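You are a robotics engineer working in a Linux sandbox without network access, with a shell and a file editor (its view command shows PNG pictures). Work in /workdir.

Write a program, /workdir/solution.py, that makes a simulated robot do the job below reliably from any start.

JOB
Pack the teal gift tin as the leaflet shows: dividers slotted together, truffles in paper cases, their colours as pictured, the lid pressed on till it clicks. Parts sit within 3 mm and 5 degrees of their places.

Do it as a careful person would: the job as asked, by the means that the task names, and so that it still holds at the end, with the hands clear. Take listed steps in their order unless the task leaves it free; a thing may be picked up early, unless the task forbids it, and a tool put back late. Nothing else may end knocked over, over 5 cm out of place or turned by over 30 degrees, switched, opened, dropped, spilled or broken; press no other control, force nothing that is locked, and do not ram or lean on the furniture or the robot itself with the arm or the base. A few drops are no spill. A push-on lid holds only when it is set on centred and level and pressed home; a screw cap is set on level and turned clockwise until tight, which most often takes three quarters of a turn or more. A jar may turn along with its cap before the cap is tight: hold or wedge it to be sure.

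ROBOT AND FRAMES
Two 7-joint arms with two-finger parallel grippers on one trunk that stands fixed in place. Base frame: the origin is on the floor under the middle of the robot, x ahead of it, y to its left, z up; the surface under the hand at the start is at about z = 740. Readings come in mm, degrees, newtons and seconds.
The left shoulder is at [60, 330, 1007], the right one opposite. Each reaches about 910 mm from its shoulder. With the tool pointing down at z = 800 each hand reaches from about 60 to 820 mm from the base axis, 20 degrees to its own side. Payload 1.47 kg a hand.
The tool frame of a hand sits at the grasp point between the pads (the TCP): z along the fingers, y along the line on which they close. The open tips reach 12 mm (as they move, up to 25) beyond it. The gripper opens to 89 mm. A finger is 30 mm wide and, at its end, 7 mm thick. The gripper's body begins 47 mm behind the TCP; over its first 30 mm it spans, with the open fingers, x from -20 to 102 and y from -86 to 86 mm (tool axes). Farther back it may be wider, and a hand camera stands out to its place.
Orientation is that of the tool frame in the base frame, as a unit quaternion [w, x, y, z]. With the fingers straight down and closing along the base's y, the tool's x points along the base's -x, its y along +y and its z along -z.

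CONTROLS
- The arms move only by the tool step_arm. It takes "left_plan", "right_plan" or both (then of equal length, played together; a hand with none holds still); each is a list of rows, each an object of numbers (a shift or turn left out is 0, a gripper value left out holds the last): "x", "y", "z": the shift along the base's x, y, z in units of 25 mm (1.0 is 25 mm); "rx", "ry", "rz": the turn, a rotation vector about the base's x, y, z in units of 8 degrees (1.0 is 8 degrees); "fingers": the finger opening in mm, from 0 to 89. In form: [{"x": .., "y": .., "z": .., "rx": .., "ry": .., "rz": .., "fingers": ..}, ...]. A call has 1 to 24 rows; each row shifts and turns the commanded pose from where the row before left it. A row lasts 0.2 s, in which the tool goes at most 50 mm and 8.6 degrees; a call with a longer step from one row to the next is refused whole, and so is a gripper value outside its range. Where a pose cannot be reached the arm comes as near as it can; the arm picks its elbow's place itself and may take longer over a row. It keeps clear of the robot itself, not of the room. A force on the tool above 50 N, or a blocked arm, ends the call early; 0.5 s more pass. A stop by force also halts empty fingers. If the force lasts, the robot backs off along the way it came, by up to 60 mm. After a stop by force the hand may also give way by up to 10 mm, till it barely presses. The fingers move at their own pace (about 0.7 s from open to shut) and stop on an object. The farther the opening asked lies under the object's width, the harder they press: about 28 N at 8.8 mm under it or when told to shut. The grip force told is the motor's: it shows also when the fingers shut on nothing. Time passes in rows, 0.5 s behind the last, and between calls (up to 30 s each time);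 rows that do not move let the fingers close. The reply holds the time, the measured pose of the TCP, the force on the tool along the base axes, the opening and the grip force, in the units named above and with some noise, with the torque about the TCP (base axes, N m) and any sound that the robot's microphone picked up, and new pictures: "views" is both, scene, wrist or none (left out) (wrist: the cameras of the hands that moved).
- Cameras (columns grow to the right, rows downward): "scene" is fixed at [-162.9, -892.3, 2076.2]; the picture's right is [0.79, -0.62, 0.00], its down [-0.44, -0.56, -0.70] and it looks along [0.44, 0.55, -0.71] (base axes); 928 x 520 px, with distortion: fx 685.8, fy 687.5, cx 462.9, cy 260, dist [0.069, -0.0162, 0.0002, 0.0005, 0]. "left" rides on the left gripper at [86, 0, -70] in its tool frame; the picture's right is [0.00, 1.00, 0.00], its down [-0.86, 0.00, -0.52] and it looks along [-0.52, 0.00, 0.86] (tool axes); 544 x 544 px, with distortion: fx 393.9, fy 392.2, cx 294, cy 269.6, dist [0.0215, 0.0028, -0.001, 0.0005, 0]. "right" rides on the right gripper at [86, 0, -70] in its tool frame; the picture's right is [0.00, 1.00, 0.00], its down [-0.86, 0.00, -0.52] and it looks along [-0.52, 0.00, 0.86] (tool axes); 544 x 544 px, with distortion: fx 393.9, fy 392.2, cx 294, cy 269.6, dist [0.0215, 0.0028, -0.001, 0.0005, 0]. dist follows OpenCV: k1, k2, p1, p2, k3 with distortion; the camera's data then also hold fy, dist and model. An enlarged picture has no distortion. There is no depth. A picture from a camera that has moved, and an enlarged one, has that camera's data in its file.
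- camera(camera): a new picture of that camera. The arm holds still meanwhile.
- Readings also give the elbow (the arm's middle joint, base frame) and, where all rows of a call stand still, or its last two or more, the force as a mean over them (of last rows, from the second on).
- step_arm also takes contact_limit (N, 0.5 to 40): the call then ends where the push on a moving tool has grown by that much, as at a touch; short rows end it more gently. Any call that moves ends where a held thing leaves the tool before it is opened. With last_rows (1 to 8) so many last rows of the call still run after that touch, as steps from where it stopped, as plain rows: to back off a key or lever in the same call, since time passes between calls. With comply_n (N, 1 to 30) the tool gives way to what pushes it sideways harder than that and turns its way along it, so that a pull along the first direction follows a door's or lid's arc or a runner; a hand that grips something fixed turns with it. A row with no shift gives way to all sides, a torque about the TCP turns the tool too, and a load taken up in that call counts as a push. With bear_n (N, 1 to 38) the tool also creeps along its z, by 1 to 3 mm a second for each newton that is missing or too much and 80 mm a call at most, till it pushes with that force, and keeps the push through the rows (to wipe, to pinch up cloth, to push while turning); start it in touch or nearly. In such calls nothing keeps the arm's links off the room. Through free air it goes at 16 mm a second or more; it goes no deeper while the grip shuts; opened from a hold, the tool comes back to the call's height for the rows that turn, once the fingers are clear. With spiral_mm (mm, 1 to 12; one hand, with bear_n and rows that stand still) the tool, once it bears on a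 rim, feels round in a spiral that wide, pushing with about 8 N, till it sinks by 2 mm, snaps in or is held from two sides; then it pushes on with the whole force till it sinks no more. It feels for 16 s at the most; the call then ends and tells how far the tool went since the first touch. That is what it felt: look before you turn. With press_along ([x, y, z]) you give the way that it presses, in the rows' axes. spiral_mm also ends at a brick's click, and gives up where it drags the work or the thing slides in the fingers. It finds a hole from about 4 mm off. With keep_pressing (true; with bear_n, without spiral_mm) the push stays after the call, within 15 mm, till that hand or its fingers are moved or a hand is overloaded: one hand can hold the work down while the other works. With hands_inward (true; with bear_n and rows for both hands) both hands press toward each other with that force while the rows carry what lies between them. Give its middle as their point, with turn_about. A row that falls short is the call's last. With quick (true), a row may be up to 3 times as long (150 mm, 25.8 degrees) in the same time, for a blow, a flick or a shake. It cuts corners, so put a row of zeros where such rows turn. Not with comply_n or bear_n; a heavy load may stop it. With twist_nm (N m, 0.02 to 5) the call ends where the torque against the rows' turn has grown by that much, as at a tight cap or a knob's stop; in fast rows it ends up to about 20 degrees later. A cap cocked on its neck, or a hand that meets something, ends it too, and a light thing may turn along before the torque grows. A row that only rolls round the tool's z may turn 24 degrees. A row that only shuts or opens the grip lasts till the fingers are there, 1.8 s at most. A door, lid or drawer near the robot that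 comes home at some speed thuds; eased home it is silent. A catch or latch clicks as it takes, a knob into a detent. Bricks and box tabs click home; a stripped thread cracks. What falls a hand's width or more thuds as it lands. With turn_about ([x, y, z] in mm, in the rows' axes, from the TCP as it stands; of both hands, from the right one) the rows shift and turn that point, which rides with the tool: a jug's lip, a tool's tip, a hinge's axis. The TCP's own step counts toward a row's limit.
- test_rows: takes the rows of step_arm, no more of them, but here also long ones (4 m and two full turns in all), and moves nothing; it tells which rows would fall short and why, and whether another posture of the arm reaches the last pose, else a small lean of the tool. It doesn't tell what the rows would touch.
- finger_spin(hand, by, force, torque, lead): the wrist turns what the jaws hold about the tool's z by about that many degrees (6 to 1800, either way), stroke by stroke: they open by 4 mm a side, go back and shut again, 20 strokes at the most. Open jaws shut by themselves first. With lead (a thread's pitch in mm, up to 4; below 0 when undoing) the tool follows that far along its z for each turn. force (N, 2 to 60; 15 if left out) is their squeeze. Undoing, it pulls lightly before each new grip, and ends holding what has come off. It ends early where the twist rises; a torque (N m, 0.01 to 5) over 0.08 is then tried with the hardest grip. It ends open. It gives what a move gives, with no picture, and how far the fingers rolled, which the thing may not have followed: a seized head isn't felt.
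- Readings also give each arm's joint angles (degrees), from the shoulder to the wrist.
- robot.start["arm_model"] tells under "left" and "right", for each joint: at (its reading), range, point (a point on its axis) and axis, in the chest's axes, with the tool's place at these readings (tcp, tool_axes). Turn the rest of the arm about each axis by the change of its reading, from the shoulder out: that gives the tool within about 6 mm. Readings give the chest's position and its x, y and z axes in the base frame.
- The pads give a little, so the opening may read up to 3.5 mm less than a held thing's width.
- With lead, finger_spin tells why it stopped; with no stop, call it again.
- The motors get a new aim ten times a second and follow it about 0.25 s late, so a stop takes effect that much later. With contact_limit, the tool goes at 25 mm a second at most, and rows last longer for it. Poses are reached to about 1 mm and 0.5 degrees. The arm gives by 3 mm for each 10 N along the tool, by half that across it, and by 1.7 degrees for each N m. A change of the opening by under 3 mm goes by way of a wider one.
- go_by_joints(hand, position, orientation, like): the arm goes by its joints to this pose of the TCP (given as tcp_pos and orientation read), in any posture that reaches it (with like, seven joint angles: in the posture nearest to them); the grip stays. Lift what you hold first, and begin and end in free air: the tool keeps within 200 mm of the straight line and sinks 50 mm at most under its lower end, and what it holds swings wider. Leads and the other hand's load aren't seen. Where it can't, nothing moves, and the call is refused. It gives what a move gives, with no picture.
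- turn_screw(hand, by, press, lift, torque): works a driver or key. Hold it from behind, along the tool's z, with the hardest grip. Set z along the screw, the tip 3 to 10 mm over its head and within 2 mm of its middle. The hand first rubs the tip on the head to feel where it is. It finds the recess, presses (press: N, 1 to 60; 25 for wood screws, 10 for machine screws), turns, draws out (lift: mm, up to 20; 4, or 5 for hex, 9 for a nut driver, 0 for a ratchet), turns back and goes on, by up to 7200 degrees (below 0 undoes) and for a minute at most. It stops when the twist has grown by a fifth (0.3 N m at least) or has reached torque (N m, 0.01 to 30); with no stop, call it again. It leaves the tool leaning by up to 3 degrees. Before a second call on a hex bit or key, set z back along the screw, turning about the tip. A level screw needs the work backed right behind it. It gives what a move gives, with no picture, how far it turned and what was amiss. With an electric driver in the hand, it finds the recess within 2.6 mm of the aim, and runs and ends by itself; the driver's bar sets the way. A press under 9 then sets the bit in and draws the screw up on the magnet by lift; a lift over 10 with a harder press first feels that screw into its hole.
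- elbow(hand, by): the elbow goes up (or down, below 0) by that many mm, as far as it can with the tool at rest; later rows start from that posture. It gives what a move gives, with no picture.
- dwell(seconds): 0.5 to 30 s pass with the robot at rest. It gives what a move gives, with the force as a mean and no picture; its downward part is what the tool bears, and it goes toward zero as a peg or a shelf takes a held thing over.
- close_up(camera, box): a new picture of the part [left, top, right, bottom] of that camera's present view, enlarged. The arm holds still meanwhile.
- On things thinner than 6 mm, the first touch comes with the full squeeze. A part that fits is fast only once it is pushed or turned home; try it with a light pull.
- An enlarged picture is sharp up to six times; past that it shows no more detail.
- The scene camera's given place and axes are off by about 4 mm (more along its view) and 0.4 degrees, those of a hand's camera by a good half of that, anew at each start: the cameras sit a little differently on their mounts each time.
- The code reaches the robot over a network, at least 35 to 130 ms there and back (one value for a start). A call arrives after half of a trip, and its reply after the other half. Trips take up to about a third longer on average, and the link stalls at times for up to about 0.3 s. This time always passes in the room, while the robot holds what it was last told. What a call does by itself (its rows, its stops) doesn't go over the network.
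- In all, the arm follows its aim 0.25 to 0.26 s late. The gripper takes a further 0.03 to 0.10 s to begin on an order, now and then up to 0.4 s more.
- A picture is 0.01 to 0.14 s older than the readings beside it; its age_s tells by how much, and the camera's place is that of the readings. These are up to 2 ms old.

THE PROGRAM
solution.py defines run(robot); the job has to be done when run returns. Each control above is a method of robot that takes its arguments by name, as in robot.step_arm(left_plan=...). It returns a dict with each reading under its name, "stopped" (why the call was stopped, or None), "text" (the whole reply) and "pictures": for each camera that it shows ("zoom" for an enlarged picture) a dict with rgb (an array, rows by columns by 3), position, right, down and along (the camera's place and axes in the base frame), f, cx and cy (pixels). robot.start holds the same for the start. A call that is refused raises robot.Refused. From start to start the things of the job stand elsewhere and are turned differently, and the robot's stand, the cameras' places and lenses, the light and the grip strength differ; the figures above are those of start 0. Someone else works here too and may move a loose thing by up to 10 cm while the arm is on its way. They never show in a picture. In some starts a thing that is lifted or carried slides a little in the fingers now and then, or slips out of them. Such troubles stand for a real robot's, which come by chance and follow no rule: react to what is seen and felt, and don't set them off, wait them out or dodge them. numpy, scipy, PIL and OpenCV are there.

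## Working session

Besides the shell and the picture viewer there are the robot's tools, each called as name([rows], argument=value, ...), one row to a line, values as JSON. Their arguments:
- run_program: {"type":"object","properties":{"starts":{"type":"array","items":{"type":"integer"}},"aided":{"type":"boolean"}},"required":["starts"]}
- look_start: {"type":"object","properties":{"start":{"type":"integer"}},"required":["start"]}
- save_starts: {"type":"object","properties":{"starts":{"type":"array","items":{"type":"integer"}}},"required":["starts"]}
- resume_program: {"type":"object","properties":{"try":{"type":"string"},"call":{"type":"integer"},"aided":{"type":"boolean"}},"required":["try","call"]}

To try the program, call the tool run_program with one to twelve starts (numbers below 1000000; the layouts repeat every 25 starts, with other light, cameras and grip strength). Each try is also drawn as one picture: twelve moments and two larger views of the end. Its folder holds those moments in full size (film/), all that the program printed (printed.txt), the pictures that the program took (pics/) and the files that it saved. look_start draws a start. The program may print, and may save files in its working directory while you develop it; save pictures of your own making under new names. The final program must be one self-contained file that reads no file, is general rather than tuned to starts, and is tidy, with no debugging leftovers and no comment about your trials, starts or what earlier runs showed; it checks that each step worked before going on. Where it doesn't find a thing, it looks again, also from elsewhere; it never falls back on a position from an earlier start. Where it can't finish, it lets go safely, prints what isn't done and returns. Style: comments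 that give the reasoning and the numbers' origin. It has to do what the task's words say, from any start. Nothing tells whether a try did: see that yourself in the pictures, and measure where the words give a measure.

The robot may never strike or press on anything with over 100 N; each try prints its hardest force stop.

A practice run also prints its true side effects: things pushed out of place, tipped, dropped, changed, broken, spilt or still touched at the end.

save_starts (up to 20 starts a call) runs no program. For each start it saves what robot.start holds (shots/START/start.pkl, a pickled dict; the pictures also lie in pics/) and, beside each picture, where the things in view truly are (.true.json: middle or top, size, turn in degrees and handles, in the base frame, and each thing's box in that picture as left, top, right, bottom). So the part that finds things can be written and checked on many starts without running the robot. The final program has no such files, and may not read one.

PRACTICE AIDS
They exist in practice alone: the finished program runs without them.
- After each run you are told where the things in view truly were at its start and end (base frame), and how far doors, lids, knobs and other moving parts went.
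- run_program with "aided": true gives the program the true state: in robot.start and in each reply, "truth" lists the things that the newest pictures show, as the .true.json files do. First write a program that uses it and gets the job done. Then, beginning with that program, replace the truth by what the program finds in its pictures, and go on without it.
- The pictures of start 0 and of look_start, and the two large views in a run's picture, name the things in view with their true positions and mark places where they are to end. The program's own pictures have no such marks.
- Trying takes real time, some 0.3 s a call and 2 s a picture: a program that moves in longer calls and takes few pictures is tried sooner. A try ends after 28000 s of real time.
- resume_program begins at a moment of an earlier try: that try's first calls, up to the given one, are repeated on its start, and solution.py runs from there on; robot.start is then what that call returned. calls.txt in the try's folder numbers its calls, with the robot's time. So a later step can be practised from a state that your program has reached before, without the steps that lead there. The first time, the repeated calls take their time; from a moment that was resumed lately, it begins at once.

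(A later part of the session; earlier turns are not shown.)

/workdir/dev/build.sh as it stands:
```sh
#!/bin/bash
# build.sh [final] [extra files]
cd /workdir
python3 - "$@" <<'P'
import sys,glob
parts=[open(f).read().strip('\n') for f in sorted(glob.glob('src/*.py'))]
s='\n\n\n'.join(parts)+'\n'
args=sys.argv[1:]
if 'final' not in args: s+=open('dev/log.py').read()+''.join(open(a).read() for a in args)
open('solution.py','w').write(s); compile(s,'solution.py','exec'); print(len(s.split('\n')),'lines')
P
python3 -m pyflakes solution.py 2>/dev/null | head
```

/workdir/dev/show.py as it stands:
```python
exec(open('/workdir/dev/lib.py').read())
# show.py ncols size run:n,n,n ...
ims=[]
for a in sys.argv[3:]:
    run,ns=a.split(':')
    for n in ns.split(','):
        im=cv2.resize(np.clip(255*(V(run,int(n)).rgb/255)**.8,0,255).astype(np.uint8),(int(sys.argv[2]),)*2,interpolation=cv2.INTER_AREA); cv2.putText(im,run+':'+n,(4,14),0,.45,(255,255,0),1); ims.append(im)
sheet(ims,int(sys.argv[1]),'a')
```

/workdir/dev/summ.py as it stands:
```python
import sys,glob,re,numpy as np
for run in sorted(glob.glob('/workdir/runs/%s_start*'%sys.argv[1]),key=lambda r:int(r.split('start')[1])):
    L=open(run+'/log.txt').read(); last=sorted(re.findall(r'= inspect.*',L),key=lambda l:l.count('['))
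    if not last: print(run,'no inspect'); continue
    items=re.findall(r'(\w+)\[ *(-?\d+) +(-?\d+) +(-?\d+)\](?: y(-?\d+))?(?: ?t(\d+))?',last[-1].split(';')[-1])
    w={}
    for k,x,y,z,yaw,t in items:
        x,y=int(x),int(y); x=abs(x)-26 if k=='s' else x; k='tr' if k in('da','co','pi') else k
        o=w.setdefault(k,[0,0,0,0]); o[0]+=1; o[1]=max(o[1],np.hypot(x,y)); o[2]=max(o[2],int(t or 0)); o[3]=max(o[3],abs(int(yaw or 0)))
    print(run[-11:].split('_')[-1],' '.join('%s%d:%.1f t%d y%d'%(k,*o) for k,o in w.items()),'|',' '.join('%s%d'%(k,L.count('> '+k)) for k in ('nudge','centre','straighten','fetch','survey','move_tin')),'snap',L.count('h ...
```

```bash
cd /workdir && cat runs/040_start19/log.txt | sed 's/TRUE tin.*);//; s/pa\[.*//' | cut -c1-200 | head -70
```

```text
1015.0 c2    > survey 
1036.5 c18   = survey -> None <539.4,105.8,753.2 y-90.5 t0.1> v5
1053.3 c23   = inspect  -> v006  l[-1  0 20] y0 t0 s[26  0 19] y-10 t0 s[-26   0  20] y0 t3 
1053.3 c23   = done the long divider v006 True skew -0.0 flush True
1053.3 c23   = done the first short divider v006 False skew -10.9 flush True
1053.3 c23   > straighten the first short divider right
1057.8 c25    = follow_tin  right -> (True v007) <539.3,107.1,753.2 y-90.2 t0.1> TRUE coconut truffle [516.0, 109.0, 777.0] y-66.0 t0
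1069.3 c33    = approach right <511.8,86.6,809.5 y-11.1 t0.0> 5 -> 0.93 err [-0.7 -0.7]
1078.5 c39   = inspect  -> v008  l[ 0  0 19] y0 t0 s[26  0 19] y-1 t3 s[-26   0  20] y0 t0 
1078.5 c39   = done the first short divider v008 True skew -1.3 flush True
1078.5 c39   = done the second short divider v008 True skew -0.5 flush True
1078.5 c39   = done paper case 1 v008 True None
1078.5 c39   = done paper case 2 v008 True None
1078.5 c39   = done paper case 3 v008 True None
1078.5 c39   = done paper case 4 v008 True None
1078.5 c39   = done paper case 5 v008 True None
1078.5 c39   = done paper case 6 v008 False [-2.6  1.2] t0
1078.5 c39   > centre paper case 6 right
1084.4 c41    = follow_tin  right -> (True v009) <539.0,107.2,753.2 y-90.2 t0.1> TRUE paper case [510.0, 57.0, 769.0] y-141.0 t0
1093.0 c46    = approach right <510.0,56.3,799.0 y-0.2 t0.0> 6.50 -> -1.23 err [-0.   0.3]
1094.5 c47    = grip right 14.00 -> 13.90 0.0N
1105.3 c56    = approach right <512.6,55.2,802.5 y-0.2 t0.0> 0 -> 0.07 err [1.  0.5]
1106.7 c57    = grip right 0 -> 0.00 18.4N
1112.3 c61   = inspect  -> v010  l[ 0  0 19] y0 t0 s[26  0 19] y-1 t3 s[-26   0  20] y0 t0 
1112.3 c61   = done paper case 6 v010 True [ 0.5 -0.4] t0
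1112.3 c61   = done truffle 1 (pistachio) v010 False pistachio [ 1.2 -1.6  0.8 -1.2]
1112.3 c61   > nudge truffle 1 (pistachio) right
1117.3 c63    = follow_tin  right -> (True v011) <539.0,107.8,753.2 y-90.2 t0.1> TRUE pistachio truffle [567.0, 158.0, 777.0] y10.0 t0
1128.7 c71    = approach right <566.6,158.3,815.0 y35.5 t0.0> 5 -> 0.09 err [-0.8 -0.3]
1136.5 c77   = inspect  -> v012  l[ 0  0 19] y0 t0 s[26  0 19] y-1 t3 s[-26   0  20] y0 t0 
1136.5 c77   = done truffle 1 (pistachio) v012 True pistachio [0.4 0.  0.4 0.4]
1136.5 c77   = done truffle 2 (coconut) v012 False coconut [-1.2 -1.6 -0.8 -0.4]
1136.5 c77   > nudge truffle 2 (coconut) right
1143.9 c79    = follow_tin  right -> (True v013) <539.0,107.1,753.2 y-90.3 t0.1> TRUE coconut truffle [564.0, 107.0, 777.0] y96.0 t0
1155.4 c87    = approach right <564.0,105.4,815.1 y-45.0 t0.0> 5 -> 0.17 err [-0.3  0. ]
1165.1 c93   = inspect  -> v014  l[ 0  0 19] y0 t0 s[26  0 19] y-1 t3 s[-26   0  20] y0 t0 
1165.1 c93   = done truffle 2 (coconut) v014 True coconut [-1.2 -1.2 -0.8  0. ]
1165.1 c93   = done truffle 3 (dark) v014 False dark [ 0.8 -1.2  0.8 -2. ]
1165.1 c93   > nudge truffle 3 (dark) right
1170.8 c95    = follow_tin  right -> (True v015) <539.1,107.3,753.2 y-90.2 t0.1> TRUE dark truffle [565.0, 54.0, 777.0] y154.0 t0
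1182.4 c103   = approach right <565.8,53.8,815.2 y26.6 t0.0> 5 -> -0.24 err [-0.2  0.8]
1192.5 c111  = inspect  -> v016  l[ 0  0 19] y0 t0 s[26  0 19] y-1 t3 s[-26   0  20] y0 t0 
1192.5 c111  = done truffle 3 (dark) v016 True dark [0.4 1.2 0.4 0.4]
1192.5 c111  = done truffle 4 (dark) v016 True dark [ 0.8  0.8 -0.4  0.8]
1192.5 c111  = done truffle 5 (coconut) v016 False coconut [2.4 1.2 3.2 2.4]
1192.5 c111  > nudge truffle 5 (coconut) right
1199.5 c113   = follow_tin  right -> (True v017) <538.6,107.1,753.2 y-90.2 t0.1> TRUE coconut truffle [516.0, 109.0, 777.0] y-66.0 t0
1208.6 c119   = approach right <514.8,108.4,815.1 y122.7 t0.0> 5 -> -0.03 err [0.6 0.7]
1218.5 c125  = inspect  -> v018  l[ 0  0 19] y0 t0 s[26  0 19] y-1 t3 s[-26   0  20] y0 t0 
1218.5 c125  = done truffle 5 (coconut) v018 False coconut [-1.6 -1.6 -0.8 -0.4]
1218.5 c125  > nudge truffle 5 (coconut) right
1225.6 c127   = follow_tin  right -> (True v019) <538.5,107.0,753.2 y-90.2 t0.1> TRUE coconut truffle [512.0, 107.0, 777.0] y-65.0 t0
1236.9 c135   = approach right <510.7,105.6,815.1 y129.8 t0.0> 5 -> 0.37 err [0.6 0.2]
1246.8 c141  = inspect  -> v020  l[ 0  0 19] y0 t0 s[26  0 19] y-1 t3 s[-26   0  20] y0 t0 
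1246.8 c141  = done truffle 5 (coconut) v020 True coconut [-0.8 -0.8 -0.4  0.4]
1246.8 c141  = done truffle 6 (pistachio) v020 False None
1258.7 c145  = examine truffle 6 (pistachio) [ 603.2 -126.8  774.3] -> (right [ 604.1 -125.6  774.3] arr) TRUE pistachio truffle [604.0, -125.0, 774.0] y60.0 t0
1258.7 c145  > take truffle 6 (pistachio) right [ 604.1 -125.6  774.3] arr
1271.4 c153   = approach right <604.1,-125.6,798.2 y20.6 t0.0> 18 -> -0.51 err [ 0.3 -1.4]
1274.0 c155   = grip right 28.50 -> 30.60 6.3N
1275.5 c156   = grip right 34.60 -> 34.30 0.1N
1276.8 c157   = grip right 29.80 -> 30.50 2.4N
1279.9 c159  = take -> (right [ 0.   0.  24.7]) 
1279.9 c159  > put truffle 6 (pistachio) right [ 0.   0.  24.7]
1292.0 c169   = follow_tin  right -> (True v023) <539.2,107.2,753.2 y-90.2 t0.1> TRUE pistachio truffle [512.0, 56.0, 836.0] y38.0 t1
1301.1 c175   = approach right <512.8,55.1,816.1 y-0.2 t0.0> 6 -> -0.01 err [0.5 0.8]
1306.2 c179   = grip right 35.00 -> 33.80 0.1N
1311.8 c183  = inspect  -> v024  l[ 0  0 19] y0 t0 s[26  0 19] y-1 t3 s[-25   0  20] y0 t0 
1311.8 c183  = done truffle 6 (pistachio) v024 True pistachio [ 0.4 -1.2  0.8  0. ]
1311.8 c183  = done the lid v024 False None
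```

```bash
cd /workdir && dev/build.sh
```

```text
1942 lines
```

run_program(starts=[32,46,42,47,30,28,36,38,40,37,44,49], aided=true)

```text
start 32: the program ran to its end; ended at 389 s after 236 calls; force stops 0; side effects: none; picture: runs/041_start32/film.png
truly, at the start (base frame, mm): gift tin middle [531.0, 186.0, 776.0], turned -2.0 degrees; long divider middle [745.0, 375.0, 771.0], turned -90.0 degrees; short divider middle [673.0, 375.0, 771.0], turned -90.0 degrees; short divider middle [709.0, 375.0, 771.0], turned -90.0 degrees; paper case middle [482.0, 453.0, 763.0], turned 63.0 degrees; dark truffle middle [664.0, -17.0, 774.0], turned -90.0 degrees; paper case middle [418.0, 351.0, 757.0], turned -82.0 degrees; coconut truffle middle [604.0, -17.0, 774.0], turned -40.0 degrees; paper case middle [567.0, 458.0, 763.0], turned -166.0 degrees; pistachio truffle middle [664.0, -133.0, 774.0], turned 10.0 degrees; paper case middle [505.0, 531.0, 763.0], turned 172.0 degrees; pistachio truffle middle [604.0, -75.0, 774.0], turned 60.0 degrees; paper case middle [807.0, 415.0, 756.0], turned -75.0 degrees; coconut truffle middle [604.0, -133.0, 774.0], turned 110.0 degrees; paper case middle [641.0, 487.0, 763.0], turned 112.0 degrees; dark truffle middle [664.0, -75.0, 774.0], turned 160.0 degrees
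truly, at the end (base frame, mm): gift tin middle [532.0, 181.0, 776.0], turned -4.0 degrees; long divider middle [532.0, 181.0, 773.0], turned -4.0 degrees; short divider middle [557.0, 168.0, 794.0], turned -94.0 degrees; short divider middle [707.0, 375.0, 771.0], turned -90.0 degrees; paper case middle [482.0, 453.0, 763.0], turned 63.0 degrees; dark truffle middle [664.0, -17.0, 774.0], turned -90.0 degrees; paper case middle [418.0, 351.0, 757.0], turned -82.0 degrees; coconut truffle middle [604.0, -17.0, 774.0], turned -40.0 degrees; paper case middle [567.0, 458.0, 763.0], turned -166.0 degrees; pistachio truffle middle [664.0, -133.0, 774.0], turned 10.0 degrees; paper case middle [505.0, 531.0, 763.0], turned 172.0 degrees; pistachio truffle middle [604.0, -75.0, 774.0], turned 60.0 degrees; paper case middle [807.0, 415.0, 756.0], turned -75.0 degrees; coconut truffle middle [604.0, -133.0, 774.0], turned 110.0 degrees; paper case middle [641.0, 487.0, 763.0], turned 112.0 degrees; dark truffle middle [664.0, -75.0, 774.0], turned 160.0 degrees
Stopped: the first short divider did not work out. Not done: the first short divider, the second short divider, paper case 1, paper case 2, paper case 3, paper case 4, paper case 5, paper case 6, truffle 1 (pistachio), truffle 2 (coconut), truffle 3 (dark), truffle 4 (dark), truffle 5 (coconut), truffle 6 (pistachio), the lid
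t=389 calls=236 pics=44

start 46: the program ran to its end; ended at 1198 s after 704 calls; force stops 0; side effects: none; picture: runs/041_start46/film.png
truly, at the start (base frame, mm): gift tin middle [589.0, 60.0, 776.0], turned -90.0 degrees; long divider middle [795.0, 275.0, 771.0], turned -90.0 degrees; short divider middle [723.0, 275.0, 771.0], turned -90.0 degrees; short divider middle [759.0, 275.0, 771.0], turned -90.0 degrees; paper case middle [746.0, 408.0, 763.0], turned -34.0 degrees; dark truffle middle [714.0, -117.0, 774.0], turned -90.0 degrees; paper case middle [536.0, 325.0, 763.0], turned -16.0 degrees; coconut truffle middle [654.0, -117.0, 774.0], turned -40.0 degrees; paper case middle [468.0, 149.0, 757.0], turned -108.0 degrees; pistachio truffle middle [714.0, -233.0, 774.0], turned 10.0 degrees; paper case middle [500.0, 237.0, 763.0], turned 155.0 degrees; pistachio truffle middle [654.0, -175.0, 774.0], turned 60.0 degrees; paper case middle [508.0, 400.0, 763.0], turned 118.0 degrees; coconut truffle middle [654.0, -233.0, 774.0], turned 110.0 degrees; paper case middle [609.0, 301.0, 763.0], turned -129.0 degrees; dark truffle middle [714.0, -175.0, 774.0], turned 160.0 degrees
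truly, at the end (base frame, mm): gift tin middle [590.0, 59.0, 776.0], turned -89.0 degrees; long divider middle [590.0, 59.0, 773.0], turned -89.0 degrees; short divider middle [590.0, 85.0, 773.0], turned 0.0 degrees; short divider middle [591.0, 33.0, 773.0], turned 0.0 degrees; paper case middle [617.0, 7.0, 769.0], turned -36.0 degrees; dark truffle middle [563.0, 111.0, 777.0], turned -108.0 degrees; paper case middle [564.0, 7.0, 769.0], turned -11.0 degrees; coconut truffle middle [564.0, 58.0, 777.0], turned -61.0 degrees; paper case middle [564.0, 59.0, 769.0], turned 36.0 degrees; pistachio truffle middle [564.0, 8.0, 777.0], turned -2.0 degrees; paper case middle [563.0, 111.0, 769.0], turned 152.0 degrees; pistachio truffle middle [615.0, 112.0, 777.0], turned 44.0 degrees; paper case middle [616.0, 59.0, 769.0], turned 113.0 degrees; coconut truffle middle [616.0, 59.0, 777.0], turned 103.0 degrees; paper case middle [616.0, 113.0, 769.0], turned -130.0 degrees; dark truffle middle [618.0, 7.0, 777.0], turned 162.0 degrees
The tin is packed.
t=1198 calls=704 pics=105

start 42: the program ran to its end; ended at 1383 s after 833 calls; force stops 0; side effects: none; picture: runs/041_start42/film.png
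truly, at the start (base frame, mm): gift tin middle [460.0, -18.0, 775.0], turned -174.0 degrees; long divider middle [745.0, 225.0, 771.0], turned -90.0 degrees; short divider middle [673.0, 225.0, 771.0], turned -90.0 degrees; short divider middle [709.0, 225.0, 771.0], turned -90.0 degrees; paper case middle [514.0, 122.0, 763.0], turned -106.0 degrees; dark truffle middle [664.0, -167.0, 774.0], turned -90.0 degrees; paper case middle [590.0, 89.0, 763.0], turned 120.0 degrees; coconut truffle middle [604.0, -167.0, 774.0], turned -40.0 degrees; paper case middle [446.0, 288.0, 763.0], turned 37.0 degrees; pistachio truffle middle [664.0, -283.0, 774.0], turned 10.0 degrees; paper case middle [487.0, 369.0, 763.0], turned -40.0 degrees; pistachio truffle middle [604.0, -225.0, 774.0], turned 60.0 degrees; paper case middle [691.0, 319.0, 763.0], turned -91.0 degrees; coconut truffle middle [604.0, -283.0, 774.0], turned 110.0 degrees; paper case middle [601.0, 370.0, 763.0], turned -19.0 degrees; dark truffle middle [664.0, -225.0, 774.0], turned 160.0 degrees
truly, at the end (base frame, mm): gift tin middle [523.0, -15.0, 776.0], turned -173.0 degrees; long divider middle [523.0, -15.0, 773.0], turned 7.0 degrees; short divider middle [497.0, -18.0, 773.0], turned -83.0 degrees; short divider middle [549.0, -12.0, 773.0], turned -84.0 degrees; paper case middle [520.0, 11.0, 769.0], turned -102.0 degrees; dark truffle middle [474.0, -49.0, 777.0], turned -11.0 degrees; paper case middle [572.0, 18.0, 769.0], turned 119.0 degrees; coconut truffle middle [519.0, 11.0, 777.0], turned 40.0 degrees; paper case middle [527.0, -40.0, 769.0], turned -50.0 degrees; pistachio truffle middle [578.0, -35.0, 777.0], turned 99.0 degrees; paper case middle [579.0, -34.0, 769.0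], turned -41.0 degrees; pistachio truffle middle [468.0, 5.0, 777.0], turned 145.0 degrees; paper case middle [468.0, 5.0, 769.0], turned 178.0 degrees; coconut truffle middle [527.0, -42.0, 777.0], turned -155.0 degrees; paper case middle [473.0, -50.0, 769.0], turned -112.0 degrees; dark truffle middle [572.0, 18.0, 777.0], turned -115.0 degrees
the long divider: it slipped out of the fingers
the first short divider: it slipped out of the fingers
the second short divider: it slipped out of the fingers
The tin is packed.
t=1383 calls=833 pics=118

start 47: the program ran to its end; ended at 1187 s after 686 calls; force stops 0; side effects: none; picture: runs/041_start47/film.png
truly, at the start (base frame, mm): gift tin middle [529.0, 101.0, 776.0], turned 49.0 degrees; long divider middle [795.0, 325.0, 771.0], turned -90.0 degrees; short divider middle [723.0, 325.0, 771.0], turned -90.0 degrees; short divider middle [759.0, 325.0, 771.0], turned -90.0 degrees; paper case middle [754.0, 237.0, 763.0], turned -176.0 degrees; dark truffle middle [714.0, -67.0, 774.0], turned -90.0 degrees; paper case middle [651.0, 272.0, 763.0], turned 11.0 degrees; coconut truffle middle [654.0, -67.0, 774.0], turned -40.0 degrees; paper case middle [563.0, 240.0, 763.0], turned -7.0 degrees; pistachio truffle middle [714.0, -183.0, 774.0], turned 10.0 degrees; paper case middle [646.0, 380.0, 763.0], turned -100.0 degrees; pistachio truffle middle [654.0, -125.0, 774.0], turned 60.0 degrees; paper case middle [488.0, 410.0, 763.0], turned 123.0 degrees; coconut truffle middle [654.0, -183.0, 774.0], turned 110.0 degrees; paper case middle [560.0, 455.0, 763.0], turned 87.0 degrees; dark truffle middle [714.0, -125.0, 774.0], turned 160.0 degrees
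truly, at the end (base frame, mm): gift tin middle [576.0, 61.0, 776.0], turned 49.0 degrees; long divider middle [577.0, 62.0, 773.0], turned -131.0 degrees; short divider middle [560.0, 41.0, 773.0], turned -41.0 degrees; short divider middle [594.0, 81.0, 773.0], turned -41.0 degrees; paper case middle [557.0, 79.0, 769.0], turned -177.0 degrees; dark truffle middle [561.0, 5.0, 777.0], turned -149.0 degrees; paper case middle [522.0, 39.0, 769.0], turned 9.0 degrees; coconut truffle middle [557.0, 80.0, 777.0], turned -118.0 degrees; paper case middle [596.0, 44.0, 769.0], turned -6.0 degrees; pistachio truffle middle [521.0, 39.0, 777.0], turned -39.0 degrees; paper case middle [589.0, 118.0, 769.0], turned 172.0 degrees; pistachio truffle middle [629.0, 85.0, 777.0], turned -3.0 degrees; paper case middle [630.0, 84.0, 769.0], turned 31.0 degrees; coconut truffle middle [595.0, 45.0, 777.0], turned 56.0 degrees; paper case middle [562.0, 4.0, 769.0], turned -5.0 degrees; dark truffle middle [590.0, 118.0, 777.0], turned 105.0 degrees
The tin is packed.
t=1186 calls=686 pics=109

start 30: the program ran to its end; ended at 1072 s after 639 calls; force stops 0; side effects: none; picture: runs/041_start30/film.png
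truly, at the start (base frame, mm): gift tin middle [485.0, 139.0, 775.0], turned -1.0 degrees; long divider middle [795.0, 325.0, 771.0], turned -90.0 degrees; short divider middle [723.0, 325.0, 771.0], turned -90.0 degrees; short divider middle [759.0, 325.0, 771.0], turned -90.0 degrees; paper case middle [493.0, 354.0, 763.0], turned 77.0 degrees; dark truffle middle [714.0, -67.0, 774.0], turned -90.0 degrees; paper case middle [648.0, 164.0, 763.0], turned 150.0 degrees; coconut truffle middle [654.0, -67.0, 774.0], turned -40.0 degrees; paper case middle [664.0, 487.0, 763.0], turned -164.0 degrees; pistachio truffle middle [714.0, -183.0, 774.0], turned 10.0 degrees; paper case middle [873.0, 364.0, 749.0], turned -98.0 degrees; pistachio truffle middle [654.0, -125.0, 774.0], turned 60.0 degrees; paper case middle [611.0, 235.0, 763.0], turned 9.0 degrees; coconut truffle middle [654.0, -183.0, 774.0], turned 110.0 degrees; paper case middle [516.0, 266.0, 763.0], turned 47.0 degrees; dark truffle middle [714.0, -125.0, 774.0], turned 160.0 degrees
truly, at the end (base frame, mm): gift tin middle [574.0, 74.0, 776.0], turned -1.0 degrees; long divider middle [575.0, 74.0, 773.0], turned 179.0 degrees; short divider middle [548.0, 75.0, 773.0], turned -90.0 degrees; short divider middle [600.0, 74.0, 773.0], turned -91.0 degrees; paper case middle [521.0, 49.0, 769.0], turned 72.0 degrees; dark truffle middle [521.0, 50.0, 777.0], turned -21.0 degrees; paper case middle [626.0, 99.0, 769.0], turned 148.0 degrees; coconut truffle middle [574.0, 101.0, 777.0], turned 12.0 degrees; paper case middle [575.0, 101.0, 769.0], turned -165.0 degrees; pistachio truffle middle [522.0, 102.0, 777.0], turned 90.0 degrees; paper case middle [625.0, 47.0, 769.0], turned -105.0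 degrees; pistachio truffle middle [625.0, 47.0, 777.0], turned 126.0 degrees; paper case middle [572.0, 48.0, 769.0], turned 6.0 degrees; coconut truffle middle [574.0, 47.0, 777.0], turned -174.0 degrees; paper case middle [522.0, 102.0, 769.0], turned 41.0 degrees; dark truffle middle [627.0, 100.0, 777.0], turned -115.0 degrees
The tin is packed.
t=1072 calls=639 pics=99

start 28: the program ran to its end; ended at 1059 s after 647 calls; force stops 0; side effects: none; picture: runs/041_start28/film.png
truly, at the start (base frame, mm): gift tin middle [481.0, -78.0, 776.0], turned -83.0 degrees; long divider middle [745.0, 275.0, 771.0], turned -90.0 degrees; short divider middle [673.0, 275.0, 771.0], turned -90.0 degrees; short divider middle [709.0, 275.0, 771.0], turned -90.0 degrees; paper case middle [538.0, 143.0, 763.0], turned 72.0 degrees; dark truffle middle [664.0, -117.0, 774.0], turned -90.0 degrees; paper case middle [814.0, 326.0, 749.0], turned 90.0 degrees; coconut truffle middle [604.0, -117.0, 774.0], turned -40.0 degrees; paper case middle [581.0, 340.0, 763.0], turned 145.0 degrees; pistachio truffle middle [664.0, -233.0, 774.0], turned 10.0 degrees; paper case middle [679.0, 410.0, 763.0], turned 89.0 degrees; pistachio truffle middle [604.0, -175.0, 774.0], turned 60.0 degrees; paper case middle [563.0, 427.0, 763.0], turned -179.0 degrees; coconut truffle middle [604.0, -233.0, 774.0], turned 110.0 degrees; paper case middle [456.0, 401.0, 763.0], turned -150.0 degrees; dark truffle middle [664.0, -175.0, 774.0], turned 160.0 degrees
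truly, at the end (base frame, mm): gift tin middle [507.0, -6.0, 776.0], turned -103.0 degrees; long divider middle [507.0, -7.0, 773.0], turned -103.0 degrees; short divider middle [502.0, -32.0, 773.0], turned -14.0 degrees; short divider middle [514.0, 19.0, 773.0], turned -13.0 degrees; paper case middle [481.0, -1.0, 769.0], turned 68.0 degrees; dark truffle middle [521.0, -64.0, 777.0], turned -119.0 degrees; paper case middle [543.0, 39.0, 769.0], turned 86.0 degrees; coconut truffle middle [532.0, -12.0, 777.0], turned -76.0 degrees; paper case middle [470.0, -51.0, 769.0], turned 141.0 degrees; pistachio truffle middle [469.0, -52.0, 777.0], turned -13.0 degrees; paper case middle [494.0, 51.0, 769.0], turned 90.0 degrees; pistachio truffle middle [544.0, 39.0, 777.0], turned 29.0 degrees; paper case middle [521.0, -63.0, 769.0], turned 180.0 degrees; coconut truffle middle [482.0, 0.0, 777.0], turned 90.0 degrees; paper case middle [532.0, -12.0, 769.0], turned -152.0 degrees; dark truffle middle [494.0, 52.0, 777.0], turned 149.0 degrees
The tin is packed.
t=1059 calls=647 pics=92

start 36: the program ran to its end; ended at 1042 s after 649 calls; force stops 0; side effects: none; picture: runs/041_start36/film.png
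truly, at the start (base frame, mm): gift tin middle [589.0, 60.0, 776.0], turned -90.0 degrees; long divider middle [795.0, 275.0, 771.0], turned -90.0 degrees; short divider middle [723.0, 275.0, 771.0], turned -90.0 degrees; short divider middle [759.0, 275.0, 771.0], turned -90.0 degrees; paper case middle [507.0, 242.0, 763.0], turned 125.0 degrees; dark truffle middle [714.0, -117.0, 774.0], turned -90.0 degrees; paper case middle [667.0, 214.0, 763.0], turned 147.0 degrees; coconut truffle middle [654.0, -117.0, 774.0], turned -40.0 degrees; paper case middle [742.0, 403.0, 763.0], turned -83.0 degrees; pistachio truffle middle [714.0, -233.0, 774.0], turned 10.0 degrees; paper case middle [512.0, 390.0, 763.0], turned -82.0 degrees; pistachio truffle middle [654.0, -175.0, 774.0], turned 60.0 degrees; paper case middle [618.0, 344.0, 763.0], turned -164.0 degrees; coconut truffle middle [654.0, -233.0, 774.0], turned 110.0 degrees; paper case middle [492.0, 75.0, 763.0], turned -117.0 degrees; dark truffle middle [714.0, -175.0, 774.0], turned 160.0 degrees
truly, at the end (base frame, mm): gift tin middle [590.0, 60.0, 776.0], turned -90.0 degrees; long divider middle [590.0, 59.0, 773.0], turned -91.0 degrees; short divider middle [590.0, 85.0, 773.0], turned -1.0 degrees; short divider middle [590.0, 34.0, 773.0], turned 0.0 degrees; paper case middle [616.0, 7.0, 769.0], turned 124.0 degrees; dark truffle middle [564.0, 112.0, 777.0], turned -108.0 degrees; paper case middle [615.0, 60.0, 769.0], turned 143.0 degrees; coconut truffle middle [616.0, 60.0, 777.0], turned -62.0 degrees; paper case middle [616.0, 112.0, 769.0], turned -80.0 degrees; pistachio truffle middle [563.0, 7.0, 777.0], turned -3.0 degrees; paper case middle [564.0, 112.0, 769.0], turned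 -73.0 degrees; pistachio truffle middle [616.0, 111.0, 777.0], turned 43.0 degrees; paper case middle [563.0, 8.0, 769.0], turned -156.0 degrees; coconut truffle middle [564.0, 59.0, 777.0], turned 102.0 degrees; paper case middle [563.0, 60.0, 769.0], turned -114.0 degrees; dark truffle middle [615.0, 7.0, 777.0], turned 161.0 degrees
The tin is packed.
t=1042 calls=649 pics=98

start 38: the program ran to its end; ended at 882 s after 529 calls; force stops 0; side effects: none; picture: runs/041_start38/film.png
truly, at the start (base frame, mm): gift tin middle [519.0, 53.0, 776.0], turned -2.0 degrees; long divider middle [745.0, 225.0, 771.0], turned -90.0 degrees; short divider middle [673.0, 225.0, 771.0], turned -90.0 degrees; short divider middle [709.0, 225.0, 771.0], turned -90.0 degrees; paper case middle [529.0, 160.0, 763.0], turned -90.0 degrees; dark truffle middle [664.0, -167.0, 774.0], turned -90.0 degrees; paper case middle [596.0, 365.0, 763.0], turned 42.0 degrees; coconut truffle middle [604.0, -167.0, 774.0], turned -40.0 degrees; paper case middle [436.0, 191.0, 763.0], turned -129.0 degrees; pistachio truffle middle [664.0, -283.0, 774.0], turned 10.0 degrees; paper case middle [690.0, 321.0, 763.0], turned 113.0 degrees; pistachio truffle middle [604.0, -225.0, 774.0], turned 60.0 degrees; paper case middle [547.0, 227.0, 763.0], turned 59.0 degrees; coconut truffle middle [604.0, -283.0, 774.0], turned 110.0 degrees; paper case middle [456.0, 356.0, 763.0], turned -78.0 degrees; dark truffle middle [664.0, -225.0, 774.0], turned 160.0 degrees
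truly, at the end (base frame, mm): gift tin middle [519.0, 53.0, 776.0], turned -2.0 degrees; long divider middle [520.0, 53.0, 773.0], turned -2.0 degrees; short divider middle [494.0, 54.0, 773.0], turned -92.0 degrees; short divider middle [546.0, 52.0, 773.0], turned -92.0 degrees; paper case middle [467.0, 28.0, 769.0], turned -89.0 degrees; dark truffle middle [573.0, 77.0, 777.0], turned -21.0 degrees; paper case middle [572.0, 77.0, 769.0], turned 40.0 degrees; coconut truffle middle [521.0, 78.0, 777.0], turned 31.0 degrees; paper case middle [570.0, 25.0, 769.0], turned -131.0 degrees; pistachio truffle middle [571.0, 24.0, 777.0], turned 90.0 degrees; paper case middle [468.0, 81.0, 769.0], turned 110.0 degrees; pistachio truffle middle [468.0, 80.0, 777.0], turned 136.0 degrees; paper case middle [521.0, 79.0, 769.0], turned 61.0 degrees; coconut truffle middle [518.0, 26.0, 777.0], turned -165.0 degrees; paper case middle [519.0, 26.0, 769.0], turned -76.0 degrees; dark truffle middle [467.0, 28.0, 777.0], turned -125.0 degrees
The tin is packed.
t=882 calls=529 pics=84

start 40: the program ran to its end; ended at 549 s after 334 calls; force stops 0; side effects: none; picture: runs/041_start40/film.png
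truly, at the start (base frame, mm): gift tin middle [555.0, 119.0, 776.0], turned -113.0 degrees; long divider middle [795.0, 325.0, 771.0], turned -90.0 degrees; short divider middle [723.0, 325.0, 771.0], turned -90.0 degrees; short divider middle [759.0, 325.0, 771.0], turned -90.0 degrees; paper case middle [578.0, 323.0, 763.0], turned -61.0 degrees; dark truffle middle [714.0, -67.0, 774.0], turned -90.0 degrees; paper case middle [534.0, 467.0, 763.0], turned 162.0 degrees; coconut truffle middle [654.0, -67.0, 774.0], turned -40.0 degrees; paper case middle [628.0, 485.0, 763.0], turned 71.0 degrees; pistachio truffle middle [714.0, -183.0, 774.0], turned 10.0 degrees; paper case middle [508.0, 257.0, 763.0], turned -45.0 degrees; pistachio truffle middle [654.0, -125.0, 774.0], turned 60.0 degrees; paper case middle [513.0, 395.0, 763.0], turned -28.0 degrees; coconut truffle middle [654.0, -183.0, 774.0], turned 110.0 degrees; paper case middle [623.0, 400.0, 763.0], turned -33.0 degrees; dark truffle middle [714.0, -125.0, 774.0], turned 160.0 degrees
truly, at the end (base frame, mm): gift tin middle [556.0, 119.0, 776.0], turned -113.0 degrees; long divider middle [556.0, 119.0, 773.0], turned 68.0 degrees; short divider middle [546.0, 95.0, 773.0], turned -24.0 degrees; short divider middle [566.0, 143.0, 773.0], turned -23.0 degrees; paper case middle [531.0, 125.0, 783.0], turned -63.0 degrees; dark truffle middle [714.0, -67.0, 774.0], turned -90.0 degrees; paper case middle [534.0, 467.0, 763.0], turned 162.0 degrees; coconut truffle middle [654.0, -67.0, 774.0], turned -40.0 degrees; paper case middle [511.0, 81.0, 769.0], turned 74.0 degrees; pistachio truffle middle [714.0, -183.0, 774.0], turned 10.0 degrees; paper case middle [508.0, 257.0, 763.0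], turned -45.0 degrees; pistachio truffle middle [654.0, -125.0, 774.0], turned 60.0 degrees; paper case middle [513.0, 395.0, 763.0], turned -28.0 degrees; coconut truffle middle [654.0, -183.0, 774.0], turned 110.0 degrees; paper case middle [532.0, 128.0, 769.0], turned -33.0 degrees; dark truffle middle [714.0, -125.0, 774.0], turned 160.0 degrees
paper case 2: a case lies tipped in its cell
paper case 2: a case lies tipped in its cell
paper case 2: a case lies tipped in its cell
paper case 2: a case lies tipped in its cell
paper case 2: a case lies tipped in its cell
paper case 2: a case lies tipped in its cell
paper case 2: a case lies tipped in its cell
paper case 2: a case lies tipped in its cell
paper case 2: a case lies tipped in its cell
Stopped: paper case 2 did not work out. Not done: paper case 2, paper case 3, paper case 4, paper case 5, paper case 6, truffle 1 (pistachio), truffle 2 (coconut), truffle 3 (dark), truffle 4 (dark), truffle 5 (coconut), truffle 6 (pistachio), the lid
t=549 calls=334 pics=57

start 37: the program ran to its end; ended at 1172 s after 707 calls; force stops 0; side effects: none; picture: runs/041_start37/film.png
truly, at the start (base frame, mm): gift tin middle [480.0, 116.0, 775.0], turned 175.0 degrees; long divider middle [745.0, 275.0, 771.0], turned -90.0 degrees; short divider middle [673.0, 275.0, 771.0], turned -90.0 degrees; short divider middle [709.0, 275.0, 771.0], turned -90.0 degrees; paper case middle [600.0, 373.0, 763.0], turned 174.0 degrees; dark truffle middle [664.0, -117.0, 774.0], turned -90.0 degrees; paper case middle [518.0, -14.0, 763.0], turned -72.0 degrees; coconut truffle middle [604.0, -117.0, 774.0], turned -40.0 degrees; paper case middle [592.0, 220.0, 763.0], turned -145.0 degrees; pistachio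 truffle middle [664.0, -233.0, 774.0], turned 10.0 degrees; paper case middle [809.0, 356.0, 756.0], turned -131.0 degrees; pistachio truffle middle [604.0, -175.0, 774.0], turned 60.0 degrees; paper case middle [415.0, 324.0, 757.0], turned -101.0 degrees; coconut truffle middle [604.0, -233.0, 774.0], turned 110.0 degrees; paper case middle [454.0, 236.0, 763.0], turned 180.0 degrees; dark truffle middle [664.0, -175.0, 774.0], turned 160.0 degrees
truly, at the end (base frame, mm): gift tin middle [510.0, 111.0, 776.0], turned 105.0 degrees; long divider middle [510.0, 111.0, 773.0], turned -74.0 degrees; short divider middle [503.0, 136.0, 773.0], turned 16.0 degrees; short divider middle [516.0, 86.0, 773.0], turned 16.0 degrees; paper case middle [550.0, 69.0, 769.0], turned 172.0 degrees; dark truffle middle [470.0, 154.0, 777.0], turned -90.0 degrees; paper case middle [521.0, 169.0, 769.0], turned 17.0 degrees; coconut truffle middle [485.0, 103.0, 777.0], turned -48.0 degrees; paper case middle [535.0, 118.0, 769.0], turned -140.0 degrees; pistachio truffle middle [521.0, 168.0, 777.0], turned -26.0 degrees; paper case middle [484.0, 103.0, 769.0], turned -172.0 degrees; pistachio truffle middle [497.0, 54.0, 777.0], turned 54.0 degrees; paper case middle [497.0, 54.0, 769.0], turned 138.0 degrees; coconut truffle middle [534.0, 117.0, 777.0], turned 118.0 degrees; paper case middle [470.0, 154.0, 769.0], turned -179.0 degrees; dark truffle middle [550.0, 67.0, 777.0], turned 174.0 degrees
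The tin is packed.
t=1172 calls=706 pics=96

start 44: the program ran to its end; ended at 1133 s after 670 calls; force stops 0; side effects: none; picture: runs/041_start44/film.png
truly, at the start (base frame, mm): gift tin middle [539.0, 110.0, 776.0], turned -90.0 degrees; long divider middle [745.0, 325.0, 771.0], turned -90.0 degrees; short divider middle [673.0, 325.0, 771.0], turned -90.0 degrees; short divider middle [709.0, 325.0, 771.0], turned -90.0 degrees; paper case middle [594.0, 333.0, 763.0], turned -15.0 degrees; dark truffle middle [664.0, -67.0, 774.0], turned -90.0 degrees; paper case middle [436.0, 365.0, 763.0], turned -57.0 degrees; coconut truffle middle [604.0, -67.0, 774.0], turned -40.0 degrees; paper case middle [532.0, 478.0, 763.0], turned -136.0 degrees; pistachio truffle middle [664.0, -183.0, 774.0], turned 10.0 degrees; paper case middle [792.0, 354.0, 763.0], turned -89.0 degrees; pistachio truffle middle [604.0, -125.0, 774.0], turned 60.0 degrees; paper case middle [418.0, 284.0, 757.0], turned -99.0 degrees; coconut truffle middle [604.0, -183.0, 774.0], turned 110.0 degrees; paper case middle [552.0, 397.0, 763.0], turned 20.0 degrees; dark truffle middle [664.0, -125.0, 774.0], turned 160.0 degrees
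truly, at the end (base frame, mm): gift tin middle [539.0, 110.0, 776.0], turned -90.0 degrees; long divider middle [540.0, 109.0, 773.0], turned -90.0 degrees; short divider middle [540.0, 84.0, 773.0], turned 0.0 degrees; short divider middle [540.0, 135.0, 773.0], turned 0.0 degrees; paper case middle [566.0, 161.0, 769.0], turned -13.0 degrees; dark truffle middle [514.0, 161.0, 777.0], turned -107.0 degrees; paper case middle [514.0, 110.0, 769.0], turned -57.0 degrees; coconut truffle middle [566.0, 110.0, 777.0], turned -69.0 degrees; paper case middle [565.0, 57.0, 769.0], turned -140.0 degrees; pistachio truffle middle [565.0, 161.0, 777.0], turned 0.0 degrees; paper case middle [513.0, 161.0, 769.0], turned -100.0 degrees; pistachio truffle middle [512.0, 57.0, 777.0], turned 36.0 degrees; paper case middle [514.0, 58.0, 769.0], turned -142.0 degrees; coconut truffle middle [513.0, 109.0, 777.0], turned 107.0 degrees; paper case middle [565.0, 111.0, 769.0], turned 19.0 degrees; dark truffle middle [566.0, 57.0, 777.0], turned 154.0 degrees
The tin is packed.
t=1132 calls=670 pics=90

start 49: the program ran to its end; ended at 1182 s after 704 calls; force stops 0; side effects: none; picture: runs/041_start49/film.png
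truly, at the start (base frame, mm): gift tin middle [452.0, 36.0, 776.0], turned 63.0 degrees; long divider middle [745.0, 325.0, 771.0], turned -90.0 degrees; short divider middle [673.0, 325.0, 771.0], turned -90.0 degrees; short divider middle [709.0, 325.0, 771.0], turned -90.0 degrees; paper case middle [448.0, 322.0, 763.0], turned -123.0 degrees; dark truffle middle [664.0, -67.0, 774.0], turned -90.0 degrees; paper case middle [579.0, 171.0, 763.0], turned -107.0 degrees; coconut truffle middle [604.0, -67.0, 774.0], turned -40.0 degrees; paper case middle [595.0, 331.0, 763.0], turned -82.0 degrees; pistachio truffle middle [664.0, -183.0, 774.0], turned 10.0 degrees; paper case middle [618.0, 245.0, 763.0], turned -76.0 degrees; pistachio truffle middle [604.0, -125.0, 774.0], turned 60.0 degrees; paper case middle [547.0, 491.0, 763.0], turned 126.0 degrees; coconut truffle middle [604.0, -183.0, 774.0], turned 110.0 degrees; paper case middle [501.0, 187.0, 763.0], turned -136.0 degrees; dark truffle middle [664.0, -125.0, 774.0], turned 160.0 degrees
truly, at the end (base frame, mm): gift tin middle [514.0, 38.0, 776.0], turned 63.0 degrees; long divider middle [514.0, 38.0, 773.0], turned -117.0 degrees; short divider middle [502.0, 14.0, 773.0], turned -27.0 degrees; short divider middle [526.0, 60.0, 773.0], turned -27.0 degrees; paper case middle [537.0, 26.0, 769.0], turned -124.0 degrees; dark truffle middle [513.0, -21.0, 777.0], turned -137.0 degrees; paper case middle [513.0, 96.0, 769.0], turned -99.0 degrees; coconut truffle middle [490.0, 50.0, 777.0], turned -94.0 degrees; paper case middle [561.0, 73.0, 769.0], turned -72.0 degrees; pistachio truffle middle [466.0, 3.0, 777.0], turned -73.0 degrees; paper case middle [490.0, 49.0, 769.0], turned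 -73.0 degrees; pistachio truffle middle [560.0, 73.0, 777.0], turned 7.0 degrees; paper case middle [513.0, -21.0, 769.0], turned 39.0 degrees; coconut truffle middle [537.0, 25.0, 777.0], turned 79.0 degrees; paper case middle [467.0, 3.0, 769.0], turned -135.0 degrees; dark truffle middle [513.0, 96.0, 777.0], turned 128.0 degrees
The tin is packed.
t=1182 calls=704 pics=110
```

```bash
cd /workdir; python3 dev/summ.py 041; awk '/> take the first short/{f=1} f' runs/041_start32/log.txt | sed 's/TRUE tin[^;]*;//' | cut -c1-190 | head -42; echo -----; awk '/> take paper case 1/{f=1} f' runs/041_start40/log.txt | sed 's/TRUE tin[^;]*;//; s/l\[.*t[0-9] s\[[^]]*\] y-\?[0-9]* t[0-9]//' | cut -c1-190 | head -42
```

```text
start28 l1:1.0 t0 y0 s2:1.0 t0 y0 pa6:1.0 t0 y0 tr6:1.4 t0 y0 | nudge0 centre0 straighten0 fetch1 survey2 move_tin1 snap 1 slip 1 elbow 0 ! 0
start30 l1:1.0 t0 y0 s2:1.0 t3 y1 pa6:1.0 t0 y0 tr6:1.4 t0 y0 | nudge0 centre1 straighten0 fetch1 survey3 move_tin1 snap 1 slip 0 elbow 0 ! 0
start32 l1:1.0 t0 y0 s1:9.1 t26 y0 | nudge0 centre0 straighten0 fetch0 survey1 move_tin0 snap 0 slip 0 elbow 0 ! 0
start36 l1:1.0 t0 y0 s2:1.0 t0 y1 pa6:1.4 t0 y0 tr6:2.0 t0 y0 | nudge0 centre0 straighten0 fetch0 survey2 move_tin0 snap 1 slip 0 elbow 0 ! 0
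start37 l1:0.0 t0 y0 s2:1.0 t2 y0 pa6:2.2 t0 y0 tr6:2.2 t0 y0 | nudge1 centre0 straighten0 fetch2 survey2 move_tin1 snap 1 slip 2 elbow 0 ! 0
start38 l1:1.0 t0 y0 s2:1.0 t2 y0 pa6:1.4 t0 y0 tr6:1.4 t0 y0 | nudge0 centre0 straighten0 fetch0 survey1 move_tin0 snap 1 slip 0 elbow 0 ! 0
start40 l1:0.0 t0 y0 s2:0.0 t2 y1 pa3:4.1 t34 y0 | nudge0 centre1 straighten0 fetch0 survey1 move_tin0 snap 0 slip 0 elbow 0 ! 0
start42 l1:0.0 t0 y0 s2:0.0 t0 y1 pa6:2.8 t0 y0 tr6:1.4 t0 y0 | nudge1 centre2 straighten0 fetch0 survey3 move_tin1 snap 1 slip 3 elbow 0 ! 3
start44 l1:1.4 t0 y0 s2:1.4 t0 y0 pa6:1.4 t0 y0 tr6:1.4 t0 y0 | nudge1 centre1 straighten0 fetch2 survey1 move_tin0 snap 1 slip 0 elbow 0 ! 0
start46 l1:0.0 t0 y0 s2:1.0 t1 y0 pa6:1.0 t0 y0 tr6:1.0 t0 y0 | nudge0 centre1 straighten0 fetch1 survey3 move_tin0 snap 1 slip 0 elbow 0 ! 0
start47 l1:1.0 t0 y0 s2:1.0 t0 y0 pa6:1.4 t0 y0 tr6:2.2 t0 y0 | nudge6 centre0 straighten0 fetch0 survey3 move_tin1 snap 1 slip 0 elbow 0 ! 0
start49 l1:0.0 t0 y0 s2:1.4 t0 y0 pa6:1.4 t0 y0 tr6:1.4 t0 y0 | nudge1 centre1 straighten0 fetch0 survey3 move_tin1 snap 1 slip 1 elbow 0 ! 0
 188.0 c99   > take the first short divider left <671.4,375.2,771.0 y-89.8 t0.0>
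 200.0 c104   = approach left <671.3,399.2,799.3 y-89.8 t0.0> 13.00 -> 0.34 err [0.5 2.3]
 201.5 c105   = grip left 0 -> 1.60 24.1N
 204.5 c107  = take -> (left <24.0,0.0,28.3 y0.0 t0.0>) 
 204.5 c107  > insert the first short divider left <24.0,0.0,28.3 y0.0 t0.0>
 210.4 c112   = follow_tin  left -> (True v026) <529.6,185.7,752.9 y-2.1 t0.1> TRUE short divider [553.0, 181.0, 842.0] y-92.0 t0
 210.4 c112   > watch the first short divider left <24.0,0.0,28.3 y0.0 t0.0>
 210.4 c112   = watch -> <24.0,0.0,28.3 y0.0 t0.0> 
 218.5 c118   = approach left <556.5,208.8,842.1 y-92.1 t0.1> 0.00 -> 0.01 err [ 0.2 -0.2]
 221.6 c119   = push left tips [557.4 206.8 788.4] short by 12.6
 222.8 c120   = grip left 10 -> 9.90 0.1N
 229.2 c124  = inspect  -> v027  l[ 0  0 19] y0 t0 s[26 -4 39] y0 t24
 229.2 c124  = done the first short divider v027 False skew 2.8 flush False
 229.2 c124  > press the first short divider left
 232.9 c126   = follow_tin  left -> (True v028) <529.5,185.3,752.9 y-2.1 t0.1> TRUE short divider [556.0, 181.0, 792.0] y-92.0 t24
 236.7 c128   = push left tips [558.8 210.9 794.1] short by 13.3
 240.5 c131   = push left tips [557.9 158.1 816.8] short by 36.0
 246.3 c136  = inspect  -> v029  l[ 0  0 19] y0 t0 s[26 -6 39] y0 t24
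 246.3 c136  = done the first short divider v029 False skew 2.6 flush False
 246.3 c136  > press the first short divider left
 249.8 c138   = follow_tin  left -> (True v030) <529.3,185.3,752.9 y-2.3 t0.1> TRUE short divider [556.0, 179.0, 792.0] y-93.0 t24
 253.8 c140   = push left tips [558.4 208.8 794.9] short by 14.1
 257.6 c143   = push left tips [559.5 159.5 815.6] short by 34.8
 262.4 c147  = inspect  -> v031  l[ 1  0 20] y0 t0 s[26 -7 40] y0 t25
 262.4 c147  = done the first short divider v031 False skew 3.0 flush False
 262.4 c147  > press the first short divider left
 265.9 c149   = follow_tin  left -> (True v032) <529.9,184.8,752.9 y-2.4 t0.1> TRUE short divider [556.0, 177.0, 793.0] y-93.0 t25
 269.9 c151   = push left tips [558.4 209.8 793.5] short by 12.7
 273.6 c154   = push left tips [556.2 157.1 816.1] short by 35.3
 279.4 c159  = inspect  -> v033  l[ 0 -1 19] y0 t0 s[26 -9 40] y0 t25
 279.4 c159  = done the first short divider v033 False skew 3.3 flush False
 279.4 c159  > press the first short divider left
 282.9 c161   = follow_tin  left -> (True v034) <529.7,184.3,752.9 y-2.5 t0.1> TRUE short divider [556.0, 175.0, 793.0] y-92.0 t25
 286.8 c163   = push left tips [558.6 208.4 793.3] short by 12.5
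 290.8 c166   = push left tips [557.1 158.8 815.1] short by 34.3
 297.8 c172  = inspect  -> v035  l[ 1  0 20] y0 t0 s[27 -8 40] y0 t25
 297.8 c172  = done the first short divider v035 False skew 3.7 flush False
 297.8 c172  > press the first short divider left
 300.9 c174   = follow_tin  left -> (True v036) <530.3,183.8,752.9 y-2.8 t0.1> TRUE short divider [557.0, 175.0, 793.0] y-92.0 t25
 304.8 c176   = push left tips [559.9 210.1 792.5] short by 11.7
 308.7 c179   = push left tips [556.7 155.4 815.9] short by 35.1
 316.5 c186  = inspect  -> v037  l[ 0 -1 19] y0 t0 s[ 25 -10  40] y0 t25
-----
 342.4 c194  > take paper case 1
 347.5 c196   = fit_case (v039) (<627.9,485.6,753.5 y-0.0 t0.0> 1.00) TRUE paper case [628.0, 485.0, 763.0] y71.0 t0
 361.1 c205   = approach left <627.9,485.6,793.3 y-22.6 t0.0> 6.50 -> -1.06 err [-0.3  0.4]
 362.5 c206   = grip left 14.00 -> 14.40 0.1N
 365.4 c208  = take -> left 
 365.4 c208  > put paper case 1 left
 377.3 c217   = follow_tin  left -> (True v040) <555.3,119.1,753.3 y67.3 t0.1> TRUE paper case [512.0, 79.0, 831.0] y70.0 t1
 383.1 c220   = approach left <511.0,81.0,802.5 y-22.7 t0.0> 5 -> -0.59 err [-0.2  1.3]
 384.9 c221   = grip left 0 -> 0.10 20.7N
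 391.4 c227  = inspect  -> v041   pa[ 1  1 10]
 391.4 c227  = done paper case 1 v041 False [-0.9  1.5] t0
 391.4 c227  > centre paper case 1 left
 394.5 c229   = follow_tin  left -> (True v042) <555.6,118.8,753.3 y67.3 t0.1> TRUE paper case [511.0, 82.0, 769.0] y71.0 t0
 407.6 c238   = approach left <510.4,82.3,799.0 y-22.6 t0.0> 6.50 -> -0.79 err [-1.1 -1.3]
 408.9 c239   = grip left 14.00 -> 14.50 0.0N
 413.6 c243   = approach left <511.3,80.8,802.5 y-22.6 t0.0> 0 -> -1.09 err [0. 0.]
 414.9 c244   = grip left 0 -> 0.10 23.2N
 419.4 c248  = inspect  -> v043   pa[ 0  1 10]
 419.4 c248  = done paper case 1 v043 True [-0.3  0.2] t0
 419.4 c248  = done paper case 2 v043 False None
 419.4 c248  > take paper case 2
 427.5 c253   = fit_case (v044) (<622.7,400.7,753.5 y0.0 t0.0> 0.97) TRUE paper case [623.0, 400.0, 763.0] y-33.0 t0
 440.8 c262   = approach left <622.7,400.7,793.3 y-22.6 t0.0> 6.50 -> -0.36 err [-0.6  0.2]
 442.3 c263   = grip left 14.00 -> 14.20 0.0N
 445.2 c265  = take -> left 
 445.2 c265  > put paper case 2 left
 453.8 c272   = follow_tin  left -> (True v045) <555.7,118.8,753.3 y67.3 t0.1> TRUE paper case [532.0, 129.0, 830.0] y-36.0 t0
 465.4 c280   = approach left <531.5,128.9,802.6 y-22.7 t0.0> 5 -> 1.15 err [0.3 0.5]
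 466.9 c281   = grip left 0 -> 0.30 22.5N
 471.4 c285  = inspect  -> v046   pa[ 0  1 10] pa[ 1  0 10]
 471.4 c285  = done paper case 2 v046 True [0.4 1.1] t0
 471.4 c285  = done paper case 3 v046 False None
 471.4 c285  > take paper case 3
 475.6 c287   = fit_case (v047) (<577.7,323.6,753.5 y-0.0 t0.0> 0.96) TRUE paper case [578.0, 323.0, 763.0] y-61.0 t0
 487.9 c295   = approach left <577.7,323.6,793.3 y-22.6 t0.0> 6.50 -> 0.04 err [1.3 0.5]
 489.3 c296   = grip left 14.00 -> 13.50 0.2N
 492.2 c298  = take -> left 
 492.2 c298  > put paper case 3 left
 500.1 c305   = follow_tin  left -> (True v048) <555.4,119.0,753.3 y67.4 t0.1> TRUE paper case [553.0, 177.0, 831.0] y-58.0 t3
 507.1 c309   = approach left <551.3,177.3,802.6 y-22.6 t0.0> 5 -> -0.01 err [-0.7  1. ]
 508.6 c310   = grip left 0 -> 0.10 22.4N
 515.1 c316  = inspect  -> v049   pa[-4 -1 24]t34 pa[ 0  1 10] pa[-1 -1 10]
```

```bash
cd /workdir && rm -f v/a.png; python3 dev/show.py 4 400 041_start32:25,26,27,29 041_start40:46,48,49,50; sed -n 305,316p runs/041_start40/calls.txt | cut -c1-300; ls runs/041_start40 | head -5; grep -n "SLIP" runs/041_*/log.txt | cut -c1-150
```

```text
305 500.1 s close_up
306 503.4 s step_arm
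307 504.6 s step_arm
308 505.8 s step_arm
309 507.1 s step_arm
310 508.6 s step_arm
311 510.0 s step_arm
312 511.4 s step_arm
313 513.1 s step_arm
314 514.0 s go_by_joints
315 515.1 s step_arm
316 515.2 s close_up
calls.txt
film
film.png
log.txt
pics
runs/041_start28/log.txt:186: 751.8 c447   * SLIP at [330.3, 420.2, 980.2] [604.4, -233.5, 797.8]
runs/041_start37/log.txt:197: 847.7 c496   * SLIP at [329.8, 419.9, 980.1] [604.7, -233.1, 797.7]
runs/041_start37/log.txt:260:1077.6 c648   * SLIP at [329.8, 419.9, 980.1] [603.4, -176.1, 798.3]
runs/041_start42/log.txt:26: 204.1 c113   * SLIP at [744.9, 225.9, 826.4] [329.7, -420.1, 979.8]
runs/041_start42/log.txt:59: 312.0 c175   * SLIP at [706.3, 249.2, 856.3] [330.0, -420.3, 980.4]
runs/041_start42/log.txt:92: 413.4 c233   * SLIP at [671.2, 249.8, 809.6] [329.7, -420.2, 980.4]
runs/041_start49/log.txt:192: 796.7 c471   * SLIP at [330.4, 420.1, 980.0] [662.7, -182.6, 798.3]
```

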